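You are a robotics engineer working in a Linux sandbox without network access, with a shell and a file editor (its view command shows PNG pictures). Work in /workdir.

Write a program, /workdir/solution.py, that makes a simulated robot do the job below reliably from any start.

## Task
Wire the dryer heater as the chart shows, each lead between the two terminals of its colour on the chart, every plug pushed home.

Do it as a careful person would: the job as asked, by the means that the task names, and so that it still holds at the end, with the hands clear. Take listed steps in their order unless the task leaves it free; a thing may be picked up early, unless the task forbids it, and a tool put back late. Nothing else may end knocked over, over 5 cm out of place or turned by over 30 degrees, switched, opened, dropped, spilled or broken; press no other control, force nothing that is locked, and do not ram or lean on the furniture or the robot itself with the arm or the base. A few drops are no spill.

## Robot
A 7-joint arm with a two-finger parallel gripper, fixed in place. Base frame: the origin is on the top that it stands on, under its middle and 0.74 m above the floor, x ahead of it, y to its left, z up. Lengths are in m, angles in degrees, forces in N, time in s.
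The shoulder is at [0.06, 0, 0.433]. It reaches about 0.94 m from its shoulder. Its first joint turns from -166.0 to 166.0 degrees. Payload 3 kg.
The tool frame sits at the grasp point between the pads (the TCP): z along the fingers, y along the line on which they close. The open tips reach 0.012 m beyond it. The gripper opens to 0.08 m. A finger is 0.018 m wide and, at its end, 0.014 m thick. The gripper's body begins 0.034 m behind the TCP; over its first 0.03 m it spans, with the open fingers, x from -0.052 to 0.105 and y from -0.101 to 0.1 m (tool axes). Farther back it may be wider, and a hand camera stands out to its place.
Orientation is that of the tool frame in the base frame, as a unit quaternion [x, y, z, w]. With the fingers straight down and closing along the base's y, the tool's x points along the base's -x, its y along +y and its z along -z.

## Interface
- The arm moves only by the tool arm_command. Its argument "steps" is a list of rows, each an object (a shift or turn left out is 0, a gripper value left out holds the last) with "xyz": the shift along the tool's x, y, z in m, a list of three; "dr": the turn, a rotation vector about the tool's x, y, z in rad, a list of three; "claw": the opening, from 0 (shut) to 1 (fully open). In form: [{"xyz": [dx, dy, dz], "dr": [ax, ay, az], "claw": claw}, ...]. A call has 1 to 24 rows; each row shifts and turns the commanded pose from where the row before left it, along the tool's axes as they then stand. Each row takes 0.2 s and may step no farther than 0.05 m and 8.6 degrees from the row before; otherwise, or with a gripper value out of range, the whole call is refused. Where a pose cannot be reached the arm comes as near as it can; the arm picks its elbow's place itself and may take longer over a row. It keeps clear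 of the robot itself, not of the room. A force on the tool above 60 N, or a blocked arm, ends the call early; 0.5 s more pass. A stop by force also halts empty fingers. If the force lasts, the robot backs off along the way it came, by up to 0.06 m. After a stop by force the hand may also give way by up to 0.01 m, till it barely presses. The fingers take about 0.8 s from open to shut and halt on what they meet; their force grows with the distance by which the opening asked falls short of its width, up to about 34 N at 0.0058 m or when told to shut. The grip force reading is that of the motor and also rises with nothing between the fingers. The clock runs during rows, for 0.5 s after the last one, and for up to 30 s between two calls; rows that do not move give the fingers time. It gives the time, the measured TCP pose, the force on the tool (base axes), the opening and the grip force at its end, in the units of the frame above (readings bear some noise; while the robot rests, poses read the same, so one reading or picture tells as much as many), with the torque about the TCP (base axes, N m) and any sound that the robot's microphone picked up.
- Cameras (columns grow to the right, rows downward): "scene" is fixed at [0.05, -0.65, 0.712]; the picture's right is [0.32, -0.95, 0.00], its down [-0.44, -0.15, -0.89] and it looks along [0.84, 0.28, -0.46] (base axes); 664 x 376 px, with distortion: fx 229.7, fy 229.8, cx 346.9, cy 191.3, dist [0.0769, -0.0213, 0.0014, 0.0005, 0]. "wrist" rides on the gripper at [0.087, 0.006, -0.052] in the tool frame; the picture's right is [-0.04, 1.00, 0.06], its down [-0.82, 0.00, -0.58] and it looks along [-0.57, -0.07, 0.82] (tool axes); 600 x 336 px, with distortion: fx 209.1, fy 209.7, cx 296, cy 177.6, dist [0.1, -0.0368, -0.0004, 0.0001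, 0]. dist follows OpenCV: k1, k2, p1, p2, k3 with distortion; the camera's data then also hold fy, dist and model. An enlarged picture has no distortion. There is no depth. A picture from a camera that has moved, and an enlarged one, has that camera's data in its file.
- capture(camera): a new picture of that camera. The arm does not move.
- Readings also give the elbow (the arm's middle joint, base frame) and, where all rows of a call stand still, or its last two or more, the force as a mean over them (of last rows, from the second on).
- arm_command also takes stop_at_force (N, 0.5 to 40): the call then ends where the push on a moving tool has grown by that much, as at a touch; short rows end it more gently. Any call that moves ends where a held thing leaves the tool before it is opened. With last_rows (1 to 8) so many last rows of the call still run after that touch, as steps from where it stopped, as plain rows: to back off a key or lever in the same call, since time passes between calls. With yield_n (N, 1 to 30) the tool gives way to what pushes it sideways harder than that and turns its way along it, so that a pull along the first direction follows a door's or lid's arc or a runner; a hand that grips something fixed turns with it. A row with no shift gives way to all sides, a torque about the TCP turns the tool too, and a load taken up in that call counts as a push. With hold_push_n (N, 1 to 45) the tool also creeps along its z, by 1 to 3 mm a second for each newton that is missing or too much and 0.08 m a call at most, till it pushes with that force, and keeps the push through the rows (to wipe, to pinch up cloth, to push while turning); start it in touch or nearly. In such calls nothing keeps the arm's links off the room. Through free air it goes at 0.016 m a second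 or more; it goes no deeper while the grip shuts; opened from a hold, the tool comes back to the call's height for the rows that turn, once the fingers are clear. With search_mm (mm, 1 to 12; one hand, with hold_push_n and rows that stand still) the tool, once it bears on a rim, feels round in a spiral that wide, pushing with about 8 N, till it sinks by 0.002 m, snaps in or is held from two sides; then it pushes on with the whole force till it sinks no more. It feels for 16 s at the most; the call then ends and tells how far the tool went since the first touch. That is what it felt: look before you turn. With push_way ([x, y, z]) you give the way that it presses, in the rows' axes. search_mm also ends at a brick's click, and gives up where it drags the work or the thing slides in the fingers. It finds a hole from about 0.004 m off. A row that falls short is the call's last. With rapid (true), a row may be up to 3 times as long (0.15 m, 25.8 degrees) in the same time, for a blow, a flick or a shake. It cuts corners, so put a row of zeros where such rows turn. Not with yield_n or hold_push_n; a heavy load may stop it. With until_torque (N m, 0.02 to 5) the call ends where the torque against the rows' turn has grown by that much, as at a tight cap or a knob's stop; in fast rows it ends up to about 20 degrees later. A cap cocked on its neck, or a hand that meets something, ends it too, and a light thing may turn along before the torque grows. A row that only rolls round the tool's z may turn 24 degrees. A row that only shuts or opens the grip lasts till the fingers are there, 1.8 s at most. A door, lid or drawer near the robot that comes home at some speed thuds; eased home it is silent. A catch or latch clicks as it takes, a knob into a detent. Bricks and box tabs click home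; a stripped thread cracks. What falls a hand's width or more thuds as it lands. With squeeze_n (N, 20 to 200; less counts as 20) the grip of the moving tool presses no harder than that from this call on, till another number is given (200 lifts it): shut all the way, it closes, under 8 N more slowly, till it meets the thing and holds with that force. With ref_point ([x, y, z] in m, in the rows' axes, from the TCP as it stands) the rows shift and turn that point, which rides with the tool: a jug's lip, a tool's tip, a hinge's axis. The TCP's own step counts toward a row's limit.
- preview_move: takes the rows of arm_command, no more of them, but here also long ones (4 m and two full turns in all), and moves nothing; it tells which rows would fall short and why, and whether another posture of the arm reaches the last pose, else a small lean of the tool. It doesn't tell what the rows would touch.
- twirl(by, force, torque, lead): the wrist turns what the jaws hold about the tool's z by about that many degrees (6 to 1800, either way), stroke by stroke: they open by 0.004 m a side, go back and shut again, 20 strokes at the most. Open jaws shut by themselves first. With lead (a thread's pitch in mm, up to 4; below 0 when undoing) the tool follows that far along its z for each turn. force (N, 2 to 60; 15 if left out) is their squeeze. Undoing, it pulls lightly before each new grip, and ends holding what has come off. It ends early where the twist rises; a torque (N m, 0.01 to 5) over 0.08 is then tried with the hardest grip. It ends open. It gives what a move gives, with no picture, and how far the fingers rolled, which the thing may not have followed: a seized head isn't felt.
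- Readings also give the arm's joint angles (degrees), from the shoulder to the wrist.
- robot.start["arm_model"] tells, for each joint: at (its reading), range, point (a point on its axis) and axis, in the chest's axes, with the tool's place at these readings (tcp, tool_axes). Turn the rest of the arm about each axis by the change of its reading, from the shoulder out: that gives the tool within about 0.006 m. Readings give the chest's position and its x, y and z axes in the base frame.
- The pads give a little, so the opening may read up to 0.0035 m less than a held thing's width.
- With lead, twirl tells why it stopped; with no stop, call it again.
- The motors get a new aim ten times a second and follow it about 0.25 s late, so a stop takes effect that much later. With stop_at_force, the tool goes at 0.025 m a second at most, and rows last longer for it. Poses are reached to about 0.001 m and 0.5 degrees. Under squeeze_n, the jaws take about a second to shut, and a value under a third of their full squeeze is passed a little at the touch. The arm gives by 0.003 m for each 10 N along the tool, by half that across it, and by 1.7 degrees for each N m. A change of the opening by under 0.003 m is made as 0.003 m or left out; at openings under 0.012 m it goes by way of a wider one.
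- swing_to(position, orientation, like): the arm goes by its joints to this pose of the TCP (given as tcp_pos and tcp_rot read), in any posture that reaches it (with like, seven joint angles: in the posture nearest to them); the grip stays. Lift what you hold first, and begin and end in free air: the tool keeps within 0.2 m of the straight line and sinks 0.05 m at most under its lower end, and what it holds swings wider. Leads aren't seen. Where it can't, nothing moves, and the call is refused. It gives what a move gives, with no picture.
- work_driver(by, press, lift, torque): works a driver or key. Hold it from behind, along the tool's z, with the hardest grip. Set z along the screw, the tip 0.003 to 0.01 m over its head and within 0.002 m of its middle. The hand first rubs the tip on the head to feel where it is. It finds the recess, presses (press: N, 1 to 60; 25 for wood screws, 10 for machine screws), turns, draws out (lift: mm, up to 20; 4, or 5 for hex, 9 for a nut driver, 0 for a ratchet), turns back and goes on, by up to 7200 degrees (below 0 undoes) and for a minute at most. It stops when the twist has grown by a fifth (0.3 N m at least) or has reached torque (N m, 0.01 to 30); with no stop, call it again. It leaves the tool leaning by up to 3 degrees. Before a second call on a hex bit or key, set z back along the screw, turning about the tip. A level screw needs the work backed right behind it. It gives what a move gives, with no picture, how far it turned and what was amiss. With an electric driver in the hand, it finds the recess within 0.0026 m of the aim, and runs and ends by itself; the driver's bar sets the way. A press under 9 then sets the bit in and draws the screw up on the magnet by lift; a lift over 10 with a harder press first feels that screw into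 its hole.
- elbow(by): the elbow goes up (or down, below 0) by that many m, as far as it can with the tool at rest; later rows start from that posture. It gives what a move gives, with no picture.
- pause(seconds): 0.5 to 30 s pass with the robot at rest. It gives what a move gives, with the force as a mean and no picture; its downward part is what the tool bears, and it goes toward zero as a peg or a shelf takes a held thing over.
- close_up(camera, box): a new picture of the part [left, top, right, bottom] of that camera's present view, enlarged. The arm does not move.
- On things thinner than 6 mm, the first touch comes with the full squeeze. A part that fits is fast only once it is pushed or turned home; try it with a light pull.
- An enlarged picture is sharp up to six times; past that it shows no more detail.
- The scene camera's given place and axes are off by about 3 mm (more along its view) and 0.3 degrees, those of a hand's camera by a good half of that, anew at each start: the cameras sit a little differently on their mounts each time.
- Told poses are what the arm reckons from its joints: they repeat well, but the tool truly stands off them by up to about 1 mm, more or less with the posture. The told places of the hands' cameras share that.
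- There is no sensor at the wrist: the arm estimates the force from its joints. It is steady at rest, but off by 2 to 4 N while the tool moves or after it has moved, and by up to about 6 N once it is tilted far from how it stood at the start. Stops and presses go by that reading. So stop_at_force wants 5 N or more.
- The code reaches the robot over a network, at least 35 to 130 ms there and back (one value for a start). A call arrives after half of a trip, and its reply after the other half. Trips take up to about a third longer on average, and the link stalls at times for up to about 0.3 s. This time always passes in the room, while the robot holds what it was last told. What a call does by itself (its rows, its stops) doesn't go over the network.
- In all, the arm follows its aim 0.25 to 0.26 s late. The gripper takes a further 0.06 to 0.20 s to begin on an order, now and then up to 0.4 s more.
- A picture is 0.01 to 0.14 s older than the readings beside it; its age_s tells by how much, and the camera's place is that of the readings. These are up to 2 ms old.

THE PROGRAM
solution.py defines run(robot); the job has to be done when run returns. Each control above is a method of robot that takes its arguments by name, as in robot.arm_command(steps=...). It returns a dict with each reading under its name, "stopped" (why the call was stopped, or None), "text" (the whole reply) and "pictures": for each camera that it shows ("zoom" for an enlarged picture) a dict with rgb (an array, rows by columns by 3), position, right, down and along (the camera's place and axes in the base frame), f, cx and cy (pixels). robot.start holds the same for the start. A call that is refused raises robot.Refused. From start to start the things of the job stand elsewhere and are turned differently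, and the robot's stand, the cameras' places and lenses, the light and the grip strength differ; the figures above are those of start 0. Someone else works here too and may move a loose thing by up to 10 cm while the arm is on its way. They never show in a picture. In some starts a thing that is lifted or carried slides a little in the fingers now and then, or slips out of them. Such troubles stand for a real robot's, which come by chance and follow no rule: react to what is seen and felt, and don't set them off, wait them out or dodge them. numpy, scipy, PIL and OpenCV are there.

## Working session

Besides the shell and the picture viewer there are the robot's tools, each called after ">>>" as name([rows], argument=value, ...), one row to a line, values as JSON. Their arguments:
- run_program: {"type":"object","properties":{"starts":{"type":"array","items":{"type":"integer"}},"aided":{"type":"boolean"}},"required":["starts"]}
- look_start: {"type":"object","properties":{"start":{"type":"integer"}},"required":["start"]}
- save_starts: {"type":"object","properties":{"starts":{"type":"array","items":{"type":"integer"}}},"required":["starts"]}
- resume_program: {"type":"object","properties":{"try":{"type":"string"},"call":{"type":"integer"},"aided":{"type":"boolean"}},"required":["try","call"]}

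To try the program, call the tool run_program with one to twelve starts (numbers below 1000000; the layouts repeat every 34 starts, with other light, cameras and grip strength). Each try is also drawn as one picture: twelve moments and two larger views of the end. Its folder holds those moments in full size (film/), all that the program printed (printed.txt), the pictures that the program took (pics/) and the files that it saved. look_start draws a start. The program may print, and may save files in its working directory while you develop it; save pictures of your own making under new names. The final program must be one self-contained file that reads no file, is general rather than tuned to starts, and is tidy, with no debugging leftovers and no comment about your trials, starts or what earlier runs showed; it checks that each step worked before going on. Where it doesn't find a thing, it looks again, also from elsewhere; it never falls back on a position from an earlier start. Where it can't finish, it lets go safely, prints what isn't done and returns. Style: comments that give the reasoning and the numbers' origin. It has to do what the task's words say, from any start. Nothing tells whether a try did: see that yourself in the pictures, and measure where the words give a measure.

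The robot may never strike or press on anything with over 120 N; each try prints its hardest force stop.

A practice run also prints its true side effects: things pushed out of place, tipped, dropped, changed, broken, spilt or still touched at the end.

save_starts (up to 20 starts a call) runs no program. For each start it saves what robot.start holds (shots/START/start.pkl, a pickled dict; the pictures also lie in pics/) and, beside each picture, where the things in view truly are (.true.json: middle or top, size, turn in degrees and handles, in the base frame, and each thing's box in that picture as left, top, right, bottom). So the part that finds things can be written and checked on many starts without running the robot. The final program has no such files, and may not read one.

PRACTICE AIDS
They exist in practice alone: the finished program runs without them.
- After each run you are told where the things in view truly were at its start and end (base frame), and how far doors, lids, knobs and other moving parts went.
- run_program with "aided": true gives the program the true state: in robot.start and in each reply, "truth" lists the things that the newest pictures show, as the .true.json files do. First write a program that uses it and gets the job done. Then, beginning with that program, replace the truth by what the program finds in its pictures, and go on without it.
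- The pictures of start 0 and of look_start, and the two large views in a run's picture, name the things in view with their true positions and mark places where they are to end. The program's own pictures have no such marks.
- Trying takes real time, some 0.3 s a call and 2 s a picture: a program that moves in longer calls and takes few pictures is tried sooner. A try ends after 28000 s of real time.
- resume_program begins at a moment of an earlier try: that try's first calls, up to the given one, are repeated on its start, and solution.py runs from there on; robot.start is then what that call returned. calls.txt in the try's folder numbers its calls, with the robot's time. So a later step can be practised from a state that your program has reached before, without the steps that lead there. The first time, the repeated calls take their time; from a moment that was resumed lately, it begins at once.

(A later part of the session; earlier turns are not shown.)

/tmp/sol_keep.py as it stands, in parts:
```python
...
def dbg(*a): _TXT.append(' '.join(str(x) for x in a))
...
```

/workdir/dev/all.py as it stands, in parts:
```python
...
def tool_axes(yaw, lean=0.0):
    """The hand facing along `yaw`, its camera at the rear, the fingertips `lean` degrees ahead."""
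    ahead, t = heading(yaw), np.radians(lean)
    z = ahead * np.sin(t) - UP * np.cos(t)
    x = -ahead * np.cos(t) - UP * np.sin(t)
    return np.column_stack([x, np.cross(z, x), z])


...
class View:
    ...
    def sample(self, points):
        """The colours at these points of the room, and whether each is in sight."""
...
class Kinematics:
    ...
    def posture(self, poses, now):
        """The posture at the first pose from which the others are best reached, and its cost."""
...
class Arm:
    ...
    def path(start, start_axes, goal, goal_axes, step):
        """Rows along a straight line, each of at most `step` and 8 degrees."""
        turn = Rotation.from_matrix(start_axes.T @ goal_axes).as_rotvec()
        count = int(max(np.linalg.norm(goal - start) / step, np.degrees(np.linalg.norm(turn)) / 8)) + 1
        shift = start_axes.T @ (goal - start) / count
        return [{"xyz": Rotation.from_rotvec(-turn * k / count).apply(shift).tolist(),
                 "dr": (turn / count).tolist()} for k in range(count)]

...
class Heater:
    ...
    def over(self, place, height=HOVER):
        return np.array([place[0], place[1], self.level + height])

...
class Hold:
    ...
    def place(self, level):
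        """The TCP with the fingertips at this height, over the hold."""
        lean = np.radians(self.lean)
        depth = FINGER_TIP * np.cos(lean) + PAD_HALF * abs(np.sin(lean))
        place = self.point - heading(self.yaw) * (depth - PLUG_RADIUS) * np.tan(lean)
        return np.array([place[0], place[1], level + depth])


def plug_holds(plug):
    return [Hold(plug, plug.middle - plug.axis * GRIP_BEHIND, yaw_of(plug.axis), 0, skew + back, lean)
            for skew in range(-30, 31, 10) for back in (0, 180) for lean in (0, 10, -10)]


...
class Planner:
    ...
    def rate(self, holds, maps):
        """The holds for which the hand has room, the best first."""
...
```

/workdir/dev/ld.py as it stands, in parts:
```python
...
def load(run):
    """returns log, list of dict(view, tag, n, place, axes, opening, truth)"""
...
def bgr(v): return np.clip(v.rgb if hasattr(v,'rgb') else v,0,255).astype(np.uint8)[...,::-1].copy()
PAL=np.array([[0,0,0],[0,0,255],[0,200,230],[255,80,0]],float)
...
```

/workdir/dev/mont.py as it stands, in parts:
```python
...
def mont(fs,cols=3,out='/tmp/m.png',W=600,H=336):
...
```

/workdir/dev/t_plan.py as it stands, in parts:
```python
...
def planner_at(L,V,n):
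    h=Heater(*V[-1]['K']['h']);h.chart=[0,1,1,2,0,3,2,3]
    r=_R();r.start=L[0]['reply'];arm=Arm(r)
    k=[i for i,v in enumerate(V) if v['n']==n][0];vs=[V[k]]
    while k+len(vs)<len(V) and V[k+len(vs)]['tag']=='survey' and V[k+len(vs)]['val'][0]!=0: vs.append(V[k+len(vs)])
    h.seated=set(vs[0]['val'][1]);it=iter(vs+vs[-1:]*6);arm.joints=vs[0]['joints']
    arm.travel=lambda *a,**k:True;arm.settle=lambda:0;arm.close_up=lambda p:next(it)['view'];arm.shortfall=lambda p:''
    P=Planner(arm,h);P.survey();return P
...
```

```bash
cd /workdir; sed -n '/#305 /,/#308 /p' runs/020_start24/dbg.txt | cut -c1-200; python3 - <<'EOF'
import sys; sys.path.insert(0,'dev')
from t_plan import *
L,V=load('020_start24')
for n in (305,331,363,389):
    P=planner_at(L,V,n)
    p=[p for p in P.plugs if p.colour==2][0];K=P.arm.kinematics
    for h in P.rate(plug_holds(p),[P.bench])[:3]:
        down=h.place(P.heater.level)
        print(n,h.skew,h.lean,round(h.yaw),round(h.cost,2),down,K.posture([(P.heater.over(down),h.axes),(down,h.axes)],P.arm.joints))
for r in (.3,.4,.5,.55,.6,.65,.7,.74):
    print(r,np.array([K.posture([(np.array([r+.06,0,z]),tool_axes(y)) for z in (.125,.01)],P.arm.joints)[1] for y in range(-200,-70,10)]).round(0))
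EOF
```

```text
   #305 close_up 
SURVEY red[-148.  -44.]44/0.79 blu[184. -54.]8/1.00 blu[240. -50.]8/0.98 yel[-178. -164.]86/0.87 red[ 102. -175.]-96/0.00 yel[-186. -163.]66/0.00 front -0.288
   #306 preview_move every row is in reach
HOLD yellow [-102. -175.] dist 77 skew 0 lean 0 cost -1.54 clutter 0.00 
travel [0.4183 0.4032 0.1199] 21 [ 49.  32.  -1. 127.   1.  21.  27.] 0.0
   #307 swing 0 476.0 [0.4184, 0.4027, 0.1192] [1.0, -1.1, -0.9] 0.0801 [49, 32, -1, 127, 2, 20, 25]  
   #309 close_up 
travel [0.3897 0.4779 0.1199] 21 [ 57.  36.  -1. 118.   2.  25.  33.] 0.0
   #310 swing 0 478.4 [0.3899, 0.4786, 0.1198] [0.9, -1.2, 0.4] 0.0801 [56, 36, -1, 118, 1, 25, 33]  
   #312 close_up 
CORD 0 -2 0.66
BETTER 0 0 0.0
   #313 preview_move every row is in reach
   #314 arm_c 2 481.5 [0.3897, 0.4784, 0.1197] [0.9, -1.5, -0.4] 0.0182 [56, 36, 0, 118, 1, 25, 33]  
   #315 arm_c 1 482.3 [0.3901, 0.4769, 0.1206] [0.3, -1.6, -0.5] 0.0182 [56, 36, -1, 118, 1, 25, 33]  
   #316 arm_c 5 483.9 [0.3899, 0.4791, 0.0336] [1.0, -1.8, -1.4] 0.0182 [56, 49, 0, 112, 1, 18, 33]  
   #317 arm_c 11 487.1 [0.3901, 0.4782, 0.0053] [2.6, -1.8, -0.4] 0.0182 [55, 53, 0, 109, 1, 17, 33]  stopped in row 11: the force on the tool changed by as much as was asked; the commanded po
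TOUCH [ 0.1 -0.1 -1.3] -4.9
   #318 arm_c 1 487.9 [0.3904, 0.4784, 0.0065] [3.3, -1.7, -0.9] 0.0182 [55, 53, 0, 109, 1, 17, 33]  
   #319 arm_c 2 489.1 [0.3903, 0.4783, 0.0064] [3.3, -1.7, -0.8] 0.0028 [55, 53, 0, 109, 1, 17, 33]  
GRIP 0.0028
LAY [ -65. -193.] 103
   #320 arm_c 3 492.4 [0.3905, 0.4784, 0.0747] [0.7, -1.1, -1.1] 0.0028 [55, 42, 0, 115, 1, 21, 33]  
   #321 arm_c 1 493.2 [0.3906, 0.4785, 0.0746] [1.1, -1.3, -1.1] 0.0028 [55, 42, 0, 115, 1, 21, 33]  
travel [0.3493 0.4719 0.0749] 47 [ 58.  40.  -0. 122.   0.  18.  12.] 0.0
   #322 preview_move every row is in reach
   #323 arm_c 4 495.6 [0.3494, 0.4715, 0.075] [1.8, 0.2, 0.5] 0.0028 [54, 40, 3, 121, -7, 18, 17]  
   #324 arm_c 13 498.9 [0.3493, 0.4717, 0.0115] [1.5, -1.3, -1.3] 0.0028 [55, 50, 2, 116, -8, 13, 17]  
   #325 arm_c 2 500.5 [0.3494, 0.4717, 0.0116] [1.4, -1.2, -1.3] 0.0801 [55, 50, 2, 116, -8, 13, 17]  
   #326 arm_c 3 503.6 [0.3491, 0.4713, 0.0743] [0.8, -2.3, -2.3] 0.0801 [54, 40, 3, 121, -7, 18, 17]  
   #327 arm_c 2 504.6 [0.349, 0.4717, 0.0745] [0.7, -2.2, -2.5] 0.0801 [54, 40, 3, 121, -7, 18, 17]  
   #328 arm_c 6 511.2 [0.3489, 0.4711, 0.2251] [1.2, -1.3, -2.4] 0.0801 [50, 19, 7, 126, -4, 34, 15]  
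travel [0.3498 0.3469 0.2983] -56 [ 46.  -4.  -1. 147.  40.  40.  69.] 0.2
   #329 swing 0 513.3 [0.3498, 0.3466, 0.2986] [0.8, -0.9, -3.5] 0.0801 [41, -4, 3, 146, 40, 40, 68]  
   #331 close_up 
SURVEY red[-148.  -44.]44/0.77 blu[184. -56.]8/1.00 blu[240. -50.]8/0.97 yel[-134. -212.]110/0.91 red[ 102. -153.]-87/0.00 yel[-146. -215.]99/0.00 front -0.288
   #332 preview_move would fall short: row 1, 2 (row 1: joint 7 at its end (1 is at the shoulder); short by 0.063 m and 26.0 degrees; another posture of the arm reaches th
HOLD yellow [ -40. -191.] dist 97 skew 180 lean 0 cost -1.42 clutter 0.00 
travel [0.3794 0.3943 0.1199] -141 [  47.   29.    3.  133.   -5.   17. -165.] 0.0
   #333 swing 0 518.5 [0.3568, 0.3584, 0.2538] [1.1, -1.7, -0.6] 0.0801 [42, 3, 5, 145, 35, 31, 5]  
   #334 swing 0 520.8 [0.3645, 0.3707, 0.2088] [-0.2, -1.0, 0.8] 0.0801 [43, 12, 6, 142, 26, 24, -53]  
   #335 swing 0 522.8 [0.3722, 0.3829, 0.1647] [0.9, -1.9, 0.4] 0.0801 [42, 20, 7, 138, 9, 19, -108]  
   #336 swing 0 524.9 [0.3792, 0.3948, 0.1204] [0.1, 0.2, -1.1] 0.0801 [45, 29, 4, 133, -7, 17, -162]  
   #338 close_up 
travel [0.3291 0.4565 0.1199] -141 [  54.   31.    5.  129.   -7.   20. -154.] 0.0
   #339 swing 0 527.3 [0.3293, 0.4561, 0.1196] [-0.3, -1.4, -0.4] 0.0801 [52, 31, 5, 128, -8, 20, -153]  
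   #341 close_up 
CORD 0 -2 0.66
BETTER 180 0 0.0
   #342 preview_move every row is in reach
   #343 arm_c 2 530.6 [0.3291, 0.4569, 0.1197] [0.0, -1.9, -1.3] 0.0182 [52, 31, 5, 128, -8, 20, -153]  
   #344 arm_c 1 531.5 [0.3292, 0.4559, 0.1196] [0.8, -1.8, -1.9] 0.0182 [52, 31, 5, 129, -8, 19, -153]  
   #345 arm_c 5 533.1 [0.3289, 0.457, 0.0348] [1.0, -1.3, -0.1] 0.0182 [54, 44, 3, 122, -11, 12, -150]  
   #346 arm_c 11 536.3 [0.33, 0.4569, 0.0051] [0.7, -1.5, -0.4] 0.0182 [55, 49, 2, 120, -10, 10, -151]  stopped in row 11: the force on the tool changed by as much as was asked; the commanded po
TOUCH [ 0.9  0.1 -1.5] -5.1
   #347 arm_c 1 537.1 [0.3289, 0.4572, 0.0063] [1.1, -0.7, -2.0] 0.0182 [55, 49, 2, 120, -10, 10, -151]  
   #348 arm_c 2 538.3 [0.3292, 0.4567, 0.0055] [0.6, -0.5, -1.8] 0.0025 [55, 49, 2, 120, -10, 10, -151]  
GRIP 0.0025
LAY [-120. -170.] -98
   #349 arm_c 3 541.7 [0.3287, 0.4568, 0.0755] [1.2, -2.9, -1.8] 0.0025 [53, 38, 4, 126, -11, 16, -151]  
   #350 arm_c 1 542.5 [0.3298, 0.457, 0.0743] [1.3, -1.7, -1.5] 0.0025 [53, 38, 4, 125, -11, 16, -151]  
travel [0.4079 0.4836 0.0749] -154 [  52.   44.    2.  112.   -3.   23. -150.] 0.0
   #351 preview_move every row is in reach
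   #352 arm_c 3 546.5 [0.4074, 0.4836, 0.0756] [0.0, -1.1, -2.1] 0.0025 [50, 44, 3, 112, -6, 23, -147]  
   #353 arm_c 13 549.7 [0.4075, 0.4832, 0.0118] [1.2, -0.5, -0.9] 0.0025 [51, 53, 2, 107, -5, 19, -147]  
   #354 arm_c 2 551.5 [0.4075, 0.4831, 0.0118] [1.4, -0.5, -0.8] 0.0801 [51, 53, 2, 107, -5, 19, -147]  
   #355 arm_c 3 554.7 [0.4078, 0.4826, 0.0749] [0.9, 0.1, -1.3] 0.0801 [50, 44, 3, 112, -6, 23, -147]  
   #356 arm_c 2 555.7 [0.4078, 0.4828, 0.0748] [1.1, 0.1, -1.2] 0.0801 [50, 44, 3, 112, -6, 23, -147]  
   #357 arm_c 6 562.3 [0.4076, 0.4828, 0.2252] [3.5, -0.9, -0.2] 0.0801 [49, 24, 4, 117, -3, 37, -149]  
travel [0.3498 0.3469 0.2983] -56 [ 46.  -4.  -1. 147.  40.  40.  69.] 0.2
   #358 swing 0 564.4 [0.393, 0.4484, 0.2435] [1.6, -0.4, -1.9] 0.0801 [50, 17, 2, 127, 9, 33, -96]  
   #359 swing 0 566.5 [0.379, 0.415, 0.2616] [2.2, -1.1, -3.2] 0.0801 [47, 10, 3, 134, 20, 33, -41]  
   #360 swing 0 568.5 [0.3643, 0.3813, 0.2808] [1.2, 0.2, -1.3] 0.0801 [47, 2, 1, 141, 32, 35, 12]  
   #361 swing 0 570.7 [0.3494, 0.3461, 0.2985] [1.3, 0.7, 0.7] 0.0801 [44, -4, 0, 146, 40, 39, 68]  
   #363 close_up 
SURVEY red[-150.  -42.]44/0.76 blu[184. -56.]8/1.00 blu[240. -50.]8/0.96 yel[-212. -158.]92/1.00 red[ 84. -93.]-60/0.00 yel[-221. -157.]108/0.00 front -0.288
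   #364 preview_move every row is in reach
HOLD yellow [-116. -170.] dist 97 skew 0 lean 0 cost -1.45 clutter 0.00 
travel [0.4295 0.4051 0.1199] 18 [ 47.  33.   0. 125.  -1.  22.  30.] 0.0
   #365 swing 0 575.5 [0.4297, 0.4051, 0.1201] [0.6, -1.5, -2.3] 0.0801 [47, 33, 0, 125, 0, 21, 29]  
   #367 close_up 
travel [0.4048 0.4812 0.1199] 18 [ 54.  38.  -0. 116.  -0.  27.  36.] 0.0
   #368 swing 0 578.0 [0.4051, 0.4814, 0.1199] [-0.4, -1.0, -0.8] 0.0801 [53, 37, 0, 115, 0, 26, 36]  
   #370 close_up 
CORD 0 -2 0.72
BETTER 0 0 0.0
   #371 preview_move every row is in reach
   #372 arm_c 2 581.0 [0.4052, 0.4811, 0.1198] [-0.3, -0.9, -0.9] 0.0179 [53, 37, 0, 115, 0, 26, 36]  
   #373 arm_c 1 581.8 [0.4049, 0.4815, 0.1199] [0.3, -0.9, -1.5] 0.0179 [54, 37, 0, 115, 0, 27, 36]  
   #374 arm_c 5 583.4 [0.4056, 0.4826, 0.0344] [0.8, -2.0, -0.6] 0.0179 [54, 49, 0, 109, 0, 19, 37]  
   #375 arm_c 11 586.5 [0.4046, 0.4802, 0.0054] [1.7, -2.3, 0.0] 0.0179 [53, 54, 0, 107, 0, 18, 37]  stopped in row 11: the force on the tool changed by as much as was asked; the commanded po
TOUCH [-0.6 -1.4 -1.2] -4.8
   #376 arm_c 1 587.3 [0.4047, 0.4803, 0.0054] [2.0, -1.9, -0.2] 0.0179 [53, 54, 0, 107, 0, 18, 36]  
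   #377 arm_c 2 588.5 [0.4047, 0.4804, 0.0065] [2.0, -1.1, -0.9] 0.0028 [53, 54, 0, 107, -1, 18, 36]  
GRIP 0.0028
LAY [ -90. -159.] 120
   #378 arm_c 3 592.0 [0.4046, 0.4806, 0.0746] [0.6, -1.0, -1.2] 0.0028 [53, 43, 0, 113, 0, 22, 36]  
   #379 arm_c 1 592.8 [0.4046, 0.4805, 0.0745] [0.5, -0.8, -1.3] 0.0028 [53, 43, 0, 113, 0, 22, 36]  
travel [0.3892 0.4583 0.0749] 64 [ 54.  41.   0. 119.   0.  19.  -9.] 0.0
   #380 preview_move every row is in reach
   #381 arm_c 6 594.9 [0.389, 0.4585, 0.0752] [1.4, -0.9, -2.0] 0.0028 [44, 41, 7, 118, -15, 20, 2]  
   #382 arm_c 13 598.1 [0.389, 0.4587, 0.0114] [0.4, -2.8, -0.9] 0.0028 [46, 51, 5, 113, -17, 15, 3]  
   #383 arm_c 2 599.7 [0.389, 0.4587, 0.0115] [0.7, -2.9, -1.0] 0.0801 [46, 51, 5, 113, -17, 15, 3]  
   #384 arm_c 3 602.8 [0.389, 0.4581, 0.0748] [0.7, 0.3, -1.9] 0.0801 [44, 41, 7, 118, -16, 20, 2]  
   #385 arm_c 2 603.9 [0.3889, 0.4582, 0.0747] [0.8, 0.2, -1.8] 0.0801 [44, 41, 7, 118, -16, 20, 2]  
   #386 arm_c 6 610.5 [0.3902, 0.4581, 0.2254] [2.3, -0.6, -1.3] 0.0801 [39, 21, 14, 124, -9, 35, -2]  
travel [0.3498 0.3469 0.2983] -56 [ 40.  -4.   5. 147.  41.  40.  69.] 0.2
   #387 swing 0 613.0 [0.3501, 0.347, 0.2982] [1.1, -1.0, 0.0] 0.0801 [33, -4, 11, 146, 41, 40, 68]  
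   #389 close_up 
SURVEY red[-150.  -42.]44/0.78 blu[184. -58.]8/0.99 blu[238. -46.]8/0.95 yel[-172. -208.]116/1.00 red[  99. -189.]-102/0.00 yel[-178. -211.]120/0.00 front -0.288
   #390 preview_move every row is in reach
HOLD yellow [-170. -207.] dist 0 skew 0 lean 0 cost -2.83 clutter 0.00 
travel [0.3591 0.5821 0.1199] 60 [ 62.  45.   1. 101.  -2.  34.   4.] 0.2
   #391 swing 0 617.7 [0.3547, 0.4648, 0.2088] [2.0, -0.6, -0.9] 0.0801 [47, 20, 8, 129, 19, 26, 37]  
   #392 swing 0 619.3 [0.3591, 0.582, 0.1198] [1.1, -0.9, -1.1] 0.0801 [62, 45, 0, 100, -1, 34, 3]  
   #394 close_up 
travel [0.4284 0.5421 0.1199] 60 [ 55.  45.   0. 100.  -1.  34.  -4.] 0.2
   #395 swing 0 622.5 [0.4274, 0.5428, 0.1197] [0.0, -0.5, -1.9] 0.0801 [55, 45, 0, 100, 0, 34, -3]  
   #397 close_up 
FIT [-170.4 -207.2    5.6] yaw 116 pitch -1.0 score 0.83
BETTER 0 0 0.0
   #398 preview_move every row is in reach
   #399 arm_c 2 626.9 [0.4279, 0.5417, 0.1196] [-0.1, -0.2, -1.5] 0.0182 [55, 45, 0, 100, 0, 34, -3]  
   #400 arm_c 1 627.7 [0.4281, 0.5407, 0.1209] [0.0, -0.2, -2.7] 0.0182 [55, 44, 0, 100, 0, 34, -3]  
   #401 arm_c 5 629.3 [0.427, 0.5406, 0.034] [1.6, -1.6, -0.3] 0.0182 [55, 56, 0, 94, -1, 28, -3]  
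   #402 arm_c 11 632.4 [0.4274, 0.5405, 0.0053] [0.9, -0.1, -0.4] 0.0182 [54, 60, 0, 91, -1, 27, -3]  stopped in row 11: the force on the tool changed by as much as was asked; the commanded po
TOUCH [-0.1 -0.  -1.3] -7.0
   #403 arm_c 1 633.2 [0.4275, 0.5407, 0.0066] [1.2, -0.1, -0.9] 0.0182 [54, 60, 0, 92, -1, 27, -3]  
   #404 arm_c 2 634.4 [0.4269, 0.5401, 0.0064] [1.0, -0.3, -1.0] 0.0098 [55, 60, 0, 92, -1, 27, -3]  
GRIP 0.0098

   #405 arm_c 3 637.7 [0.4268, 0.5398, 0.0745] [1.7, -0.6, -2.2] 0.0098 [54, 50, 1, 98, -1, 31, -2]  
   #406 arm_c 1 638.5 [0.4277, 0.5405, 0.0743] [0.4, 0.0, -1.4] 0.0101 [54, 51, 1, 97, -1, 31, -2]  
travel [0.2883 0.2525 0.0749] -56 [ 52.  29.   7. 155.  52.  -6.  63.] 0.6
   #407 preview_move every row is in reach
   #408 arm_c 8 645.7 [0.3581, 0.3966, 0.0754] [0.8, 0.1, -1.5] 0.0101 [63, 36, -7, 132, 17, 12, 38]  
   #409 preview_move every row is in reach
   #410 arm_c 4 649.6 [0.3227, 0.3244, 0.0754] [1.1, 1.8, -1.4] 0.0101 [63, 31, -5, 145, 31, 4, 54]  
   #411 preview_move every row is in reach
   #412 arm_c 4 653.5 [0.2891, 0.2529, 0.0753] [0.8, -0.8, -1.9] 0.0101 [51, 28, 7, 155, 47, -5, 66]  
   #413 arm_c 4 654.9 [0.2934, 0.2436, 0.0424] [1.9, -1.1, -1.4] 0.0101 [42, 36, 13, 152, 45, -12, 64]  
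   #415 arm_c 10 658.7 [0.3016, 0.2327, 0.0428] [1.9, -0.9, -1.3] 0.0101 [39, 36, 13, 153, 43, -12, 63]  stopped in row 10: the force on the tool changed by as much as was asked; the commanded po
ENTER 7 [0.  7.8 0. ]
  push 7.8 -1.8 [0. 0.] set()
   #416 arm_c 3 659.9 [0.3018, 0.2328, 0.0426] [-2.3, 5.1, -1.1] 0.0101 [40, 36, 12, 153, 44, -12, 63]  
  push 7.8 5.5 [-0.2 -0.2] set()
   #417 arm_c 3 661.1 [0.3022, 0.2321, 0.0428] [-6.6, 11.3, -1.9] 0.0101 [39, 36, 13, 153, 44, -12, 63]  
  push 8.6 13.1 [-0.1  0. ] set()
   #418 arm_c 3 662.3 [0.3027, 0.231, 0.0427] [-10.2, 16.1, -2.1] 0.0101 [39, 36, 13, 153, 43, -12, 62]  
  push 9.8 19.1 [ 0.1 -0.1] set()
   #419 arm_c 3 663.5 [0.3039, 0.2294, 0.0429] [-10.7, 16.4, -2.2] 0.0101 [38, 36, 13, 153, 43, -12, 62]  
  push 11.8 19.6 [-0.1  0.1] set()
   #420 arm_c 3 664.8 [0.3052, 0.2276, 0.043] [-11.9, 17.5, -1.1] 0.0101 [38, 36, 13, 153, 43, -12, 62] snap 
  push 14.0 21.2 [-0.1  0.2] {'snap'}
PUSH 14.0 21N {'snap'}
   #421 arm_c 2 665.8 [0.3052, 0.2277, 0.043] [-2.2, 3.9, -2.2] 0.0101 [38, 36, 13, 153, 43, -12, 62]  
   #422 arm_c 2 667.4 [0.3052, 0.2277, 0.0429] [1.0, -0.1, -1.7] 0.0199 [38, 36, 13, 153, 43, -12, 62]  
   #423 arm_c 2 669.3 [0.3057, 0.2262, 0.0751] [1.0, 0.2, -0.5] 0.0199 [43, 28, 9, 156, 45, -7, 62]  
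   #424 arm_c 2 670.9 [0.3055, 0.2262, 0.0749] [1.6, 1.2, -1.4] 0.0801 [43, 29, 9, 157, 45, -8, 62]  
   #425 arm_c 6 677.5 [0.3074, 0.2268, 0.2244] [0.5, -0.2, -2.4] 0.0801 [82, -12, -46, 166, -24, 24, 116]  
travel [0.3498 0.3469 0.2983] -56 [ 57.  -4. -12. 147.  39.  39.  70.] 0.2
   #426 swing 0 679.3 [0.3285, 0.2866, 0.2613] [1.6, -0.3, -0.5] 0.0801 [69, -8, -25, 158, 16, 28, 87]  
   #427 swing 0 680.7 [0.3497, 0.3468, 0.298] [1.3, -2.6, -2.5] 0.0801 [56, -4, -11, 146, 39, 39, 69]  
   #429 close_up 
SURVEY red[-148.  -44.]44/0.77 blu[184. -56.]8/1.00 blu[240. -50.]8/0.96 red[ 101. -145.]-84/0.00 front -0.288
   #430 preview_move every row is in reach
HOLD red [ -48. -138.] dist 137 skew 0 lean 0 cost 2.06 clutter 4.13 
travel [0.3452 0.3393 0.1199] -15 [ 53.  24.  -2. 145.   5.  11.  61.] 0.0
   #431 swing 0 684.6 [0.3452, 0.3399, 0.1203] [1.4, -1.6, 0.0] 0.0801 [53, 23, -2, 145, 4, 10, 61]  
   #433 close_up 
travel [0.3659 0.4166 0.1199] -15 [ 57.  30.  -3. 132.   5.  18.  65.] 0.0
   #434 swing 0 687.2 [0.3655, 0.417, 0.1197] [0.9, -0.5, -2.2] 0.0801 [57, 30, -3, 131, 4, 18, 65]  
   #436 close_up 
CORD 0 12 0.78
BETTER 0 0 1.04
   #437 preview_move every row is in reach
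   #438 arm_c 2 690.0 [0.3655, 0.4165, 0.1197] [0.8, -0.7, -1.8] 0.0182 [57, 30, -3, 131, 4, 18, 65]  
   #439 arm_c 1 690.8 [0.3644, 0.4165, 0.1206] [1.7, -0.5, -1.9] 0.0182 [56, 29, -2, 131, 4, 18, 65]  
   #440 arm_c 4 692.2 [0.3652, 0.4155, 0.0473] [1.3, -0.3, -1.0] 0.0182 [55, 41, -1, 127, 5, 11, 64]  
   #441 arm_c 11 695.0 [0.3641, 0.4158, 0.0156] [1.8, 0.0, -1.6] 0.0182 [56, 46, -1, 124, 5, 8, 64]  
TOUCH [-0.3 -0.3  9. ] -8.6
   #442 arm_c 1 695.9 [0.3641, 0.4158, 0.0158] [1.8, -0.1, -1.6] 0.0182 [56, 46, -1, 124, 5, 8, 64]  
   #443 arm_c 2 697.3 [0.3638, 0.4162, 0.0158] [1.7, -0.2, -1.9] 0.0025 [56, 46, -1, 124, 5, 8, 64]  
GRIP 0.0025
LAY [ -95. -122.] 94
   #444 arm_c 2 700.3 [0.364, 0.4159, 0.0755] [1.2, -1.3, -2.8] 0.0025 [57, 37, -2, 129, 5, 13, 64]  
   #445 arm_c 1 701.1 [0.364, 0.4158, 0.0752] [1.3, -0.9, -2.6] 0.0025 [57, 37, -2, 129, 5, 13, 64]  
travel [0.4139 0.4304 0.0749] 38 [ 53.  41.  -2. 121.   5.  19.   9.] 0.0
   #446 preview_move every row is in reach
   #447 arm_c 7 703.9 [0.4135, 0.431, 0.0746] [1.3, -0.7, -1.5] 0.0025 [43, 40, 6, 120, -12, 18, 21]  
   #448 arm_c 13 707.1 [0.4136, 0.4306, 0.0125] [2.4, -1.4, -0.4] 0.0025 [44, 50, 4, 115, -13, 14, 22]  
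   #449 arm_c 2 708.9 [0.414, 0.4308, 0.0122] [1.9, 0.2, -1.7] 0.0798 [44, 50, 4, 115, -13, 14, 22]  
   #450 arm_c 3 712.0 [0.4135, 0.4307, 0.074] [0.8, -0.4, -1.7] 0.0801 [43, 41, 6, 120, -12, 18, 21]  
< truncated lines 194-461 >
... 2 1034.2 [0.1695, 0.3218, 0.1199] [0.6, -0.6, -0.9] 0.0185 [111, 21, -24, 156, 66, 9, 81]  
   #657 arm_c 1 1035.0 [0.1694, 0.3218, 0.1198] [2.4, 0.8, -1.6] 0.0185 [111, 21, -25, 156, 66, 9, 83]  
   #658 arm_c 5 1036.7 [0.1701, 0.323, 0.0342] [1.2, -0.6, -1.0] 0.0185 [101, 40, -13, 142, 101, 8, 51]  
   #659 arm_c 11 1039.7 [0.1692, 0.3228, 0.0051] [2.3, -0.9, -0.6] 0.0185 [101, 46, -13, 137, 107, 9, 47]  stopped in row 11: the force on the tool changed by as much as was asked; the commanded po
TOUCH [-0.6  0.4 -1.5] -5.8
   #660 arm_c 1 1040.5 [0.169, 0.3228, 0.0062] [1.8, -1.2, -0.9] 0.0185 [101, 45, -13, 137, 106, 9, 48]  
   #661 arm_c 2 1041.9 [0.169, 0.3227, 0.0061] [1.9, -0.9, -1.0] 0.0101 [101, 45, -13, 137, 106, 9, 48]  
GRIP 0.0101

   #662 arm_c 3 1045.3 [0.1691, 0.3224, 0.0746] [-0.2, -2.0, -0.6] 0.0101 [100, 31, -13, 149, 85, 6, 67]  
   #663 arm_c 1 1046.1 [0.1692, 0.3224, 0.0744] [-0.2, -2.1, -0.4] 0.0101 [100, 31, -13, 149, 85, 6, 67]  
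travel [0.3292 0.2799 0.0749] -56 [ 57.  30.  -3. 150.  34.   1.  76.] 0.1
   #664 swing 0 1048.2 [0.3295, 0.2801, 0.0749] [1.8, -2.2, 0.3] 0.0101 [56, 30, -2, 149, 35, 0, 76]  
   #665 arm_c 4 1049.6 [0.3344, 0.2713, 0.044] [2.1, 0.3, -1.6] 0.0101 [50, 36, 2, 147, 34, -3, 73]  
   #667 arm_c 10 1052.8 [0.3395, 0.2649, 0.0442] [0.9, 0.2, -0.4] 0.0101 [48, 36, 2, 147, 34, -3, 72]  stopped in row 7: the force on the tool changed by as much as was asked; the commanded pos
ENTER 6 [-0.2  2.2  0.1]
   #668 arm_c 5 1055.7 [0.3435, 0.2587, 0.0433] [-0.1, 0.0, -2.6] 0.0101 [45, 36, 3, 147, 33, -4, 70]  stopped in row 5: it sank and bears again, or is held from two sides; the commanded pose i
SEARCH [-0.1  9.6 -0.8]  it sank and 
  push 9.6 0.1 [-0.1 -0.8] set()
   #669 arm_c 3 1056.9 [0.3434, 0.2586, 0.0434] [-4.1, 7.3, -3.0] 0.0101 [45, 36, 4, 147, 33, -4, 70]  
  push 9.6 8.3 [ 0.1 -0.7] set()
   #670 arm_c 3 1058.2 [0.3433, 0.2585, 0.0435] [-7.5, 11.8, -3.1] 0.0101 [44, 36, 4, 147, 33, -4, 70]  
  push 9.6 14.0 [ 0.2 -0.6] set()
   #671 arm_c 3 1059.4 [0.3437, 0.2575, 0.0434] [-11.8, 15.5, -2.5] 0.0101 [44, 36, 4, 147, 33, -4, 69]  
  push 10.7 19.4 [ 0.4 -0.7] set()
   #672 arm_c 3 1060.6 [0.3456, 0.2549, 0.0436] [-10.6, 14.4, -1.1] 0.0101 [43, 36, 4, 148, 33, -4, 69] snap 
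  push 13.9 17.9 [ 0.3 -0.5] {'snap'}
PUSH 13.9 18N {'snap'}
   #673 arm_c 2 1061.6 [0.3461, 0.2542, 0.0434] [-2.9, 4.6, -1.2] 0.0101 [44, 36, 4, 147, 33, -4, 69]  
   #674 arm_c 2 1063.2 [0.3461, 0.2542, 0.0433] [1.1, -0.9, -0.9] 0.0199 [44, 36, 4, 147, 33, -4, 69]  
   #675 arm_c 2 1065.1 [0.347, 0.2533, 0.0756] [1.8, -1.9, -2.4] 0.0199 [48, 29, 0, 151, 33, 0, 70]  
   #676 arm_c 2 1066.7 [0.347, 0.2533, 0.0754] [1.7, -1.7, -2.6] 0.0798 [48, 29, 0, 151, 33, 0, 70]  
   #677 arm_c 5 1073.3 [0.3467, 0.253, 0.2242] [-0.6, -2.5, -2.4] 0.0798 [70, -2, -29, 159, -3, 23, 99]  
travel [0.3498 0.3469 0.2983] -56 [ 57.  -4. -12. 147.  39.  39.  70.] 0.2
   #678 swing 0 1074.8 [0.3481, 0.3002, 0.2611] [1.5, -0.1, -0.6] 0.0798 [62, -4, -18, 153, 21, 30, 82]  
   #679 swing 0 1076.0 [0.3497, 0.3469, 0.2985] [3.0, -1.2, -0.8] 0.0798 [54, -4, -10, 146, 39, 39, 69]  
   #681 close_up 
SURVEY blu[ 210. -140.]-76/1.00 blu[ 218. -136.]-66/0.00 front -0.288
   #682 preview_move would fall short: row 1, 2 (row 1: the arm would meet the robot's body; short by 0.04 m and 12.0 degrees; another posture of the arm reaches the last 
HOLD blue [ 137. -165.] dist 77 skew 0 lean 0 cost -1.56 clutter 0.00 
travel [0.13   0.3798 0.1199] -123 [  55.   22.   16.  153.  -42.    9. -126.] 0.8
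   #683 swing 0 1080.4 [0.294, 0.3552, 0.2535] [0.5, 0.3, -1.8] 0.0798 [59, -2, -5, 153, 38, 28, 5]  
   #684 swing 0 1082.7 [0.2394, 0.3635, 0.2089] [1.0, -1.7, 0.3] 0.0798 [48, 3, 16, 156, 35, 16, -55]  
   #685 swing 0 1085.3 [0.1302, 0.3797, 0.1202] [1.4, -1.7, -2.5] 0.0798 [53, 21, 16, 152, -43, 8, -125]  
   #687 close_up 
travel [0.1971 0.3362 0.1199] -123 [  45.   20.   12.  156.  -45.    6. -136.] 0.8
   #688 swing 0 1087.8 [0.1973, 0.3358, 0.1196] [1.1, -1.7, -1.3] 0.0798 [43, 20, 13, 156, -46, 6, -134]  
   #690 close_up 
CORD 0 -4 0.8
BETTER 0 0 0.0
   #691 preview_move every row is in reach
   #692 arm_c 2 1090.8 [0.1971, 0.3362, 0.1196] [1.3, -1.8, -1.3] 0.0185 [43, 20, 13, 156, -46, 6, -134]  
   #693 arm_c 1 1091.6 [0.1961, 0.3361, 0.1207] [0.5, -2.5, -2.1] 0.0185 [43, 19, 13, 156, -46, 6, -134]  
   #694 arm_c 5 1093.4 [0.1961, 0.335, 0.0345] [1.9, -0.3, -2.7] 0.0185 [70, 39, -12, 145, -60, -9, -116]  
   #695 arm_c 11 1096.4 [0.1954, 0.3362, 0.0054] [0.6, -1.7, -1.7] 0.0185 [75, 46, -16, 142, -58, -13, -115]  stopped in row 11: the force on the tool changed by as much as was asked; the commanded po
TOUCH [-0.5  0.7 -1.2] -2.8
   #696 arm_c 1 1097.2 [0.1956, 0.3357, 0.0065] [1.0, -1.6, -1.1] 0.0185 [75, 45, -17, 142, -58, -13, -115]  
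   #697 arm_c 2 1098.6 [0.1957, 0.3357, 0.0065] [0.0, -0.8, -1.0] 0.0031 [74, 45, -15, 142, -59, -13, -115]  
GRIP 0.0031
LAY [ 135. -199.] -94
   #698 arm_c 3 1102.0 [0.195, 0.3349, 0.0745] [1.9, -0.8, -1.8] 0.0031 [56, 29, 0, 150, -59, 0, -121]  
   #699 arm_c 1 1102.8 [0.1965, 0.3359, 0.0755] [1.8, -0.9, -1.8] 0.0031 [55, 29, 0, 150, -59, 0, -122]  
travel [0.1801 0.3654 0.0749] -150 [  67.   30.   -1.  151.  -26.   -1. -118.] 0.1
   #700 preview_move every row is in reach
   #701 arm_c 4 1104.9 [0.1796, 0.3651, 0.0741] [0.9, -1.8, -0.7] 0.0031 [61, 30, 1, 149, -47, 0, -101]  
   #702 arm_c 13 1108.1 [0.1796, 0.3656, 0.0122] [1.2, -1.0, -0.9] 0.0031 [72, 43, -8, 142, -48, -8, -96]  
   #703 arm_c 2 1109.7 [0.1795, 0.3657, 0.012] [1.4, -1.0, -0.9] 0.0798 [72, 43, -8, 142, -48, -8, -96]  
   #704 arm_c 3 1112.8 [0.1795, 0.3658, 0.0754] [1.0, -0.9, -2.1] 0.0798 [60, 30, 1, 148, -48, 1, -99]  
   #705 arm_c 2 1113.8 [0.1795, 0.3658, 0.0752] [1.0, -0.8, -2.1] 0.0798 [60, 30, 1, 148, -48, 1, -99]  
   #706 arm_c 5 1120.4 [0.1797, 0.3657, 0.2247] [2.2, -1.3, -1.9] 0.0798 [29, -3, 43, 159, 5, 23, -141]  
travel [0.3498 0.3469 0.2983] -56 [ 38.  -4.   6. 147.  41.  40.  68.] 0.2
   #707 swing 0 1123.6 [0.2651, 0.3566, 0.2619] [0.9, -1.4, -2.5] 0.0798 [33, -6, 26, 155, 31, 27, -43]  
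   #708 swing 0 1125.7 [0.3073, 0.3514, 0.2801] [0.6, -1.6, -1.7] 0.0798 [32, -6, 19, 152, 37, 33, 11]  
   #709 swing 0 1127.8 [0.3496, 0.3466, 0.2985] [0.0, -0.6, -2.2] 0.0798 [34, -4, 10, 146, 41, 40, 68]  
   #711 close_up 
SURVEY blu[ 206. -206.]-100/1.00 blu[ 218. -207.]-99/0.00 front -0.288
   #712 preview_move would fall short: row 1, 2 (row 1: the arm would meet the robot's body; short by 0.113 m and 36.0 degrees; another posture of the arm reaches the last
HOLD blue [ 204. -206.] dist 0 skew 10 lean 0 cost -2.86 clutter 0.00 
travel [0.0746 0.3991 0.1199] -146 [ 43.  27.  33. 148. -59.  17. -83.] 1.2
   #713 swing 0 1132.1 [0.2804, 0.3598, 0.2539] [2.9, 0.7, -0.2] 0.0798 [41, -3, 15, 153, 41, 27, 12]  
   #714 swing 0 1134.1 [0.2121, 0.3726, 0.2088] [1.7, -1.2, -1.4] 0.0798 [31, 3, 37, 157, 33, 14, -38]  
   #715 swing 0 1137.1 [0.0741, 0.3994, 0.12] [2.4, -0.2, -1.5] 0.0798 [42, 27, 33, 148, -59, 17, -82]  
   #717 close_up 
travel [0.1193 0.3328 0.1199] -146 [ 38.  22.  26. 157. -69.  10. -83.] 1.2
   #718 swing 0 1139.5 [0.1194, 0.3326, 0.1199] [0.2, -0.5, -1.7] 0.0798 [37, 21, 26, 156, -68, 10, -82]  
   #720 close_up 
FIT [ 207.6 -206.4    5. ] yaw -98 pitch -1.5 score 0.80
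BETTER 10 0 0.0
   #721 preview_move every row is in reach
   #722 arm_c 2 1142.9 [0.1192, 0.3329, 0.1197] [0.1, -0.5, -1.9] 0.021 [37, 21, 26, 156, -68, 10, -83]  
   #723 arm_c 1 1143.7 [0.1184, 0.3318, 0.1198] [0.5, -0.8, -1.2] 0.021 [37, 21, 26, 156, -69, 10, -83]  
   #724 arm_c 5 1145.3 [0.1165, 0.3326, 0.0349] [-0.4, -1.9, -1.5] 0.021 [47, 40, 16, 142, -101, 10, -55]  
   #725 arm_c 11 1148.3 [0.1182, 0.3325, 0.0053] [0.3, -1.3, 0.6] 0.021 [46, 46, 16, 138, -107, 12, -50]  stopped in row 11: the force on the tool changed by as much as was asked; the commanded po
TOUCH [ 0.5  0.2 -1.3] -6.5
   #726 arm_c 1 1149.2 [0.1185, 0.3329, 0.0062] [0.7, -0.1, -0.6] 0.021 [46, 46, 16, 138, -107, 12, -50]  
   #727 arm_c 2 1150.6 [0.1184, 0.3329, 0.0061] [0.8, -0.1, -0.3] 0.0101 [46, 46, 16, 138, -107, 12, -50]  
GRIP 0.0101

   #728 arm_c 3 1153.9 [0.1179, 0.332, 0.0743] [0.8, -1.4, -3.4] 0.0101 [45, 31, 17, 149, -88, 9, -66]  
   #729 arm_c 1 1154.7 [0.1188, 0.3331, 0.0755] [1.8, -1.4, -2.5] 0.0101 [45, 31, 17, 149, -87, 9, -67]  
travel [0.2598 0.2336 0.0749] -56 [  16.   30.   16.  152.  -97.   10. -176.] 1.2
   #730 preview_move every row is in reach
   #731 arm_c 6 1158.9 [0.1892, 0.283, 0.0747] [0.5, -1.3, -1.2] 0.0101 [39, 29, 8, 151, -96, 5, -116]  
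   #732 preview_move every row is in reach
   #733 arm_c 6 1163.2 [0.2593, 0.2335, 0.0753] [-0.1, -3.5, -2.4] 0.0101 [39, 29, -4, 150, -99, 0, -169]  
   #734 arm_c 4 1164.7 [0.2654, 0.2262, 0.0432] [1.0, -3.0, -1.3] 0.0101 [31, 36, 1, 144, -114, 2, -156]  
   #736 arm_c 10 1168.0 [0.2718, 0.2157, 0.0423] [3.0, -4.1, -1.4] 0.0101 [30, 36, 0, 144, -114, 2, -157]  stopped in row 8: the force on the tool changed by as much as was asked; the commanded pos
ENTER 8 [-0.   5.6 -0.9]
  push 5.6 -5.1 [-0.  -0.9] set()
   #737 arm_c 3 1169.2 [0.2718, 0.2157, 0.0425] [-1.5, 0.9, -1.4] 0.0101 [30, 36, 0, 144, -115, 2, -157]  
  push 5.6 1.6 [-0.  -0.7] set()
   #738 arm_c 3 1170.5 [0.2726, 0.2147, 0.0426] [-4.0, 6.4, -3.2] 0.0101 [30, 36, 0, 144, -115, 2, -157]  
  push 6.8 7.5 [-0.1 -0.6] set()
   #739 arm_c 3 1171.7 [0.2728, 0.2139, 0.0427] [-4.3, 11.7, -6.1] 0.0101 [30, 36, 0, 144, -115, 1, -157]  
  push 7.6 12.1 [ 0.2 -0.5] set()
   #740 arm_c 3 1172.9 [0.2741, 0.2122, 0.0428] [-6.7, 12.9, -5.5] 0.0101 [29, 36, 0, 144, -115, 1, -157]  
  push 9.7 14.4 [ 0.  -0.4] set()
   #741 arm_c 3 1174.2 [0.2757, 0.2097, 0.0429] [-7.9, 12.2, -2.7] 0.0101 [29, 36, 0, 144, -117, 1, -157] snap 
  push 12.7 14.5 [ 0.1 -0.3] {'snap'}
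PUSH 12.7 15N {'snap'}
   #742 arm_c 2 1175.2 [0.2758, 0.2098, 0.0427] [-1.3, 3.9, -6.6] 0.0101 [29, 36, 0, 144, -116, 1, -157]  
   #743 arm_c 2 1177.0 [0.2758, 0.2098, 0.0427] [1.7, -1.3, -1.0] 0.0202 [29, 36, 0, 144, -116, 1, -157]  
   #744 arm_c 2 1178.9 [0.2771, 0.2083, 0.0756] [2.9, 0.7, -2.6] 0.0202 [42, 30, -12, 150, -101, -4, -170]  
   #745 arm_c 2 1180.5 [0.277, 0.2084, 0.0757] [2.4, 0.5, -3.4] 0.0801 [42, 30, -12, 150, -101, -4, -170]  
   #746 arm_c 5 1187.5 [0.276, 0.2084, 0.2247] [2.5, 0.5, -1.7] 0.0801 [104, 21, -69, 144, -145, -33, -117]  
CHECK {'snap'}
travel [0.4988 0.3883 0.1199] -56 [ 46.  37.  -4. 117.   5.  26.  94.] 0.0
no stage [ 0.0131  0.1005 -0.0127] 0.32673145739108056
   #747 swing 0 1191.6 [0.3317, 0.2532, 0.199] [0.0, -2.3, -1.9] 0.0801 [23, 1, 19, 161, -5, 17, -169]  
   #748 swing 0 1194.7 [0.3874, 0.2978, 0.1726] [1.9, -1.2, -1.9] 0.0801 [26, 14, 13, 148, -15, 17, -74]  
   #749 swing 0 1197.5 [0.4432, 0.3435, 0.1464] [1.6, 1.3, -0.6] 0.0801 [37, 25, 3, 133, -6, 20, 11]  
   #750 swing 0 1200.2 [0.4992, 0.3879, 0.1195] [2.2, -1.3, -1.5] 0.0801 [46, 37, -4, 117, 6, 26, 93]  
   #752 close_up 
GAP 1 [0.2 0.5 0. ] 0.84
travel [0.4703 0.3692 0.1199] -56 [ 47.  33.  -4. 124.   6.  22.  94.] 0.0
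   #753 swing 0 1202.4 [0.4701, 0.3699, 0.1197] [0.8, -2.2, -2.1] 0.0801 [46, 33, -4, 124, 6, 22, 93]  
   #755 close_up 
GAP 2 [-0.2  1.5 -0. ] 0.87
travel [0.4295 0.3417 0.1199] -56 [ 48.  29.  -4. 134.   6.  17.  94.] 0.0
   #756 swing 0 1204.8 [0.4291, 0.3414, 0.1197] [2.0, -0.2, -1.1] 0.0801 [47, 28, -3, 134, 6, 16, 94]  
   #758 close_up 
GAP 3 [0.  1.1 0. ] 0.82
travel [0.4011 0.3226 0.1199] -56 [ 48.  26.  -4. 141.   7.  14.  94.] 0.0
   #759 swing 0 1207.0 [0.4012, 0.323, 0.1202] [1.2, -1.6, -2.8] 0.0801 [48, 25, -3, 140, 7, 13, 94]  
   #761 close_up 
GAP 4 [-0.2  0.7 -0. ] 0.83
travel [0.3602 0.2951 0.1199] -56 [ 49.  22.  -3. 149.   8.   9.  95.] 0.0
   #762 swing 0 1209.3 [0.3595, 0.2946, 0.1201] [1.8, -1.3, -1.9] 0.0801 [49, 22, -2, 149, 8, 8, 94]  
   #764 close_up 
GAP 5 [0.2 1.3 0. ] 0.88
travel [0.3318 0.276  0.1199] -56 [ 51.  20.  -3. 155.  11.   5.  93.] 0.4
   #765 swing 0 1211.5 [0.3319, 0.2763, 0.1203] [1.1, 0.2, -1.0] 0.0801 [49, 19, -2, 155, 8, 4, 95]  
   #767 close_up 
GAP 6 [0.2 1.7 0. ] 0.82
travel [0.2909 0.2486 0.1199] -56 [ 80.  20. -19. 158.  62.   7.  56.] 1.2
   #768 swing 0 1214.6 [0.2915, 0.2487, 0.1201] [1.2, -1.2, -0.9] 0.0801 [78, 19, -17, 157, 60, 6, 57]  
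   #770 close_up 
GAP 7 [-0.4  1.1 -0. ] 0.92
travel [0.2625 0.2295 0.1199] -56 [ 90.  20. -23. 160.  78.   8.  46.] 2.0
   #771 swing 0 1217.0 [0.2626, 0.23, 0.1198] [0.3, -1.5, -1.6] 0.0801 [86, 19, -20, 160, 76, 6, 47]  
   #773 close_up 
GAP 8 [-0.2  0.9 -0. ] 0.83
travel [0.3498 0.3469 0.2983] -56 [ 57.  -4. -12. 147.  39.  39.  70.] 0.2
   #774 swing 0 1219.7 [0.2842, 0.2591, 0.1645] [0.1, -2.2, -1.2] 0.0801 [80, 7, -23, 162, 48, 12, 66]  
   #775 swing 0 1220.8 [0.3067, 0.2881, 0.2087] [0.3, 0.3, -1.8] 0.0801 [78, 0, -28, 159, 36, 20, 73]  
   #776 swing 0 1222.1 [0.3496, 0.3473, 0.2986] [0.3, -0.6, -2.2] 0.0801 [58, -4, -13, 146, 39, 39, 69]  
   #778 close_up 
SURVEY front -0.288
305 0 0 30 3.08 [0.46 0.51 0.01] (array([ 53.13,  43.99,  -1.07, 102.81,   1.34,  33.18,  21.25]), np.float64(0.12646973201456868))
305 0 10 30 3.18 [0.46 0.51 0.01] (array([ 55.16,  42.24,  -2.99, 110.04,  -5.98,  18.62,  28.63]), np.float64(0.07993379170045783))
305 0 -10 30 3.18 [0.46 0.51 0.01] (array([50.52, 47.54,  0.91, 93.59,  3.92, 48.25, 18.36]), np.float64(0.3032913132432154))
331 10 0 64 2.35 [0.39 0.52 0.01] (array([ 56.93,  40.99,   0.52, 108.85,  -0.67,  30.15,  -6.09]), np.float64(0.029520532632586423))
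331 0 0 54 2.44 [0.39 0.52 0.01] (array([ 53.26,  41.09,   4.1 , 108.8 ,  -5.34,  30.26,   6.98]), np.float64(0.0366145566280112))
331 10 10 64 2.45 [0.39 0.52 0.01] (array([ 53.84,  39.56,   3.18, 116.14,  -2.6 ,  14.43,  -5.42]), np.float64(0.016431577411390497))
363 20 0 56 3.38 [0.49 0.52 0.01] (array([50.5 , 48.13,  0.2 , 94.58, -0.24, 37.26, -5.17]), np.float64(0.3927666929155119))
363 10 0 46 3.39 [0.49 0.52 0.01] (array([50.5 , 48.13,  0.2 , 94.58, -0.24, 37.26,  4.84]), np.float64(0.39276222384353204))
363 20 10 56 3.48 [0.49 0.52 0.01] (array([ 49.64,  45.71,   1.01, 103.18,   0.77,  21.15,  -6.4 ]), np.float64(0.23988558987783923))
389 0 0 60 0.17 [0.43 0.54 0.01] (array([ 54.61,  45.2 ,   1.23, 100.41,  -1.54,  34.38,  -3.24]), np.float64(0.18709957161472404))
389 -10 0 50 0.18 [0.43 0.54 0.01] (array([ 54.61,  45.2 ,   1.24, 100.41,  -1.55,  34.38,   6.77]), np.float64(0.18710675679904368))
389 10 0 70 0.24 [0.43 0.54 0.01] (array([ 54.61,  45.2 ,   1.23, 100.41,  -1.53,  34.39, -13.25]), np.float64(0.18711467050053712))
0.3 [3. 3. 3. 3. 3. 2. 2. 2. 2. 2. 2. 2. 2.]
0.4 [0. 0. 0. 0. 0. 0. 1. 0. 0. 0. 0. 0. 0.]
0.5 [0. 0. 0. 0. 0. 0. 1. 1. 0. 0. 0. 0. 0.]
0.55 [0. 0. 0. 0. 0. 0. 1. 1. 0. 0. 0. 0. 0.]
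0.6 [0. 0. 0. 0. 0. 0. 1. 1. 0. 0. 0. 0. 0.]
0.65 [0. 0. 0. 0. 0. 1. 2. 2. 1. 0. 0. 0. 0.]
0.7 [1. 1. 1. 1. 1. 2. 4. 4. 2. 1. 1. 1. 1.]
0.74 [2. 2. 2. 2. 3. 4. 7. 7. 4. 3. 2. 2. 2.]
```

```bash
cd /workdir; cat > dev/rg <<'EOF'
#!/usr/bin/env python3
# dev/rg RUN a b : log lines of calls a..b
import sys,re
r,a,b=sys.argv[1].split('/')[-1],int(sys.argv[2]),int(sys.argv[3]);n=0
for l in open(f'/workdir/runs/{r}/dbg.txt'):
    m=re.match(r' +#(\d+)',l)
    if m: n=int(m[1])
    if a<=n<=b and 'close_up' not in l and 'every row' not in l and l.strip(): print(re.sub(' +',' ',l.strip().replace(',','').replace('the force on the tool ',''))[:150])
EOF
chmod +x dev/rg; python3 - <<'EOF'
import sys; sys.path.insert(0,'dev')
from t_plan import *
ims=[]
for run,ns in (('020_start24',(305,363,681)),):
  L,V=load(run)
  for n in ns:
    P=planner_at(L,V,n)
    v=[v for v in V if v['n']==n][0]['view']
    rgb,seen=v.sample(P.bench.points)
    sl=(slice(170,400),slice(380,740) if n<600 else slice(560,920));b=P.bench
    im=np.full(b.seen.shape+(3,),120,np.uint8);im[b.seen]=255
    for c in range(4): im[b.leads[...,c]]=PAL[c]
    ims+= [np.vstack([bgr(rgb[sl][::-1]), im[sl][::-1]])]
mont(ims,3,W=520,H=664)
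EOF
```

```text
(no output)
```

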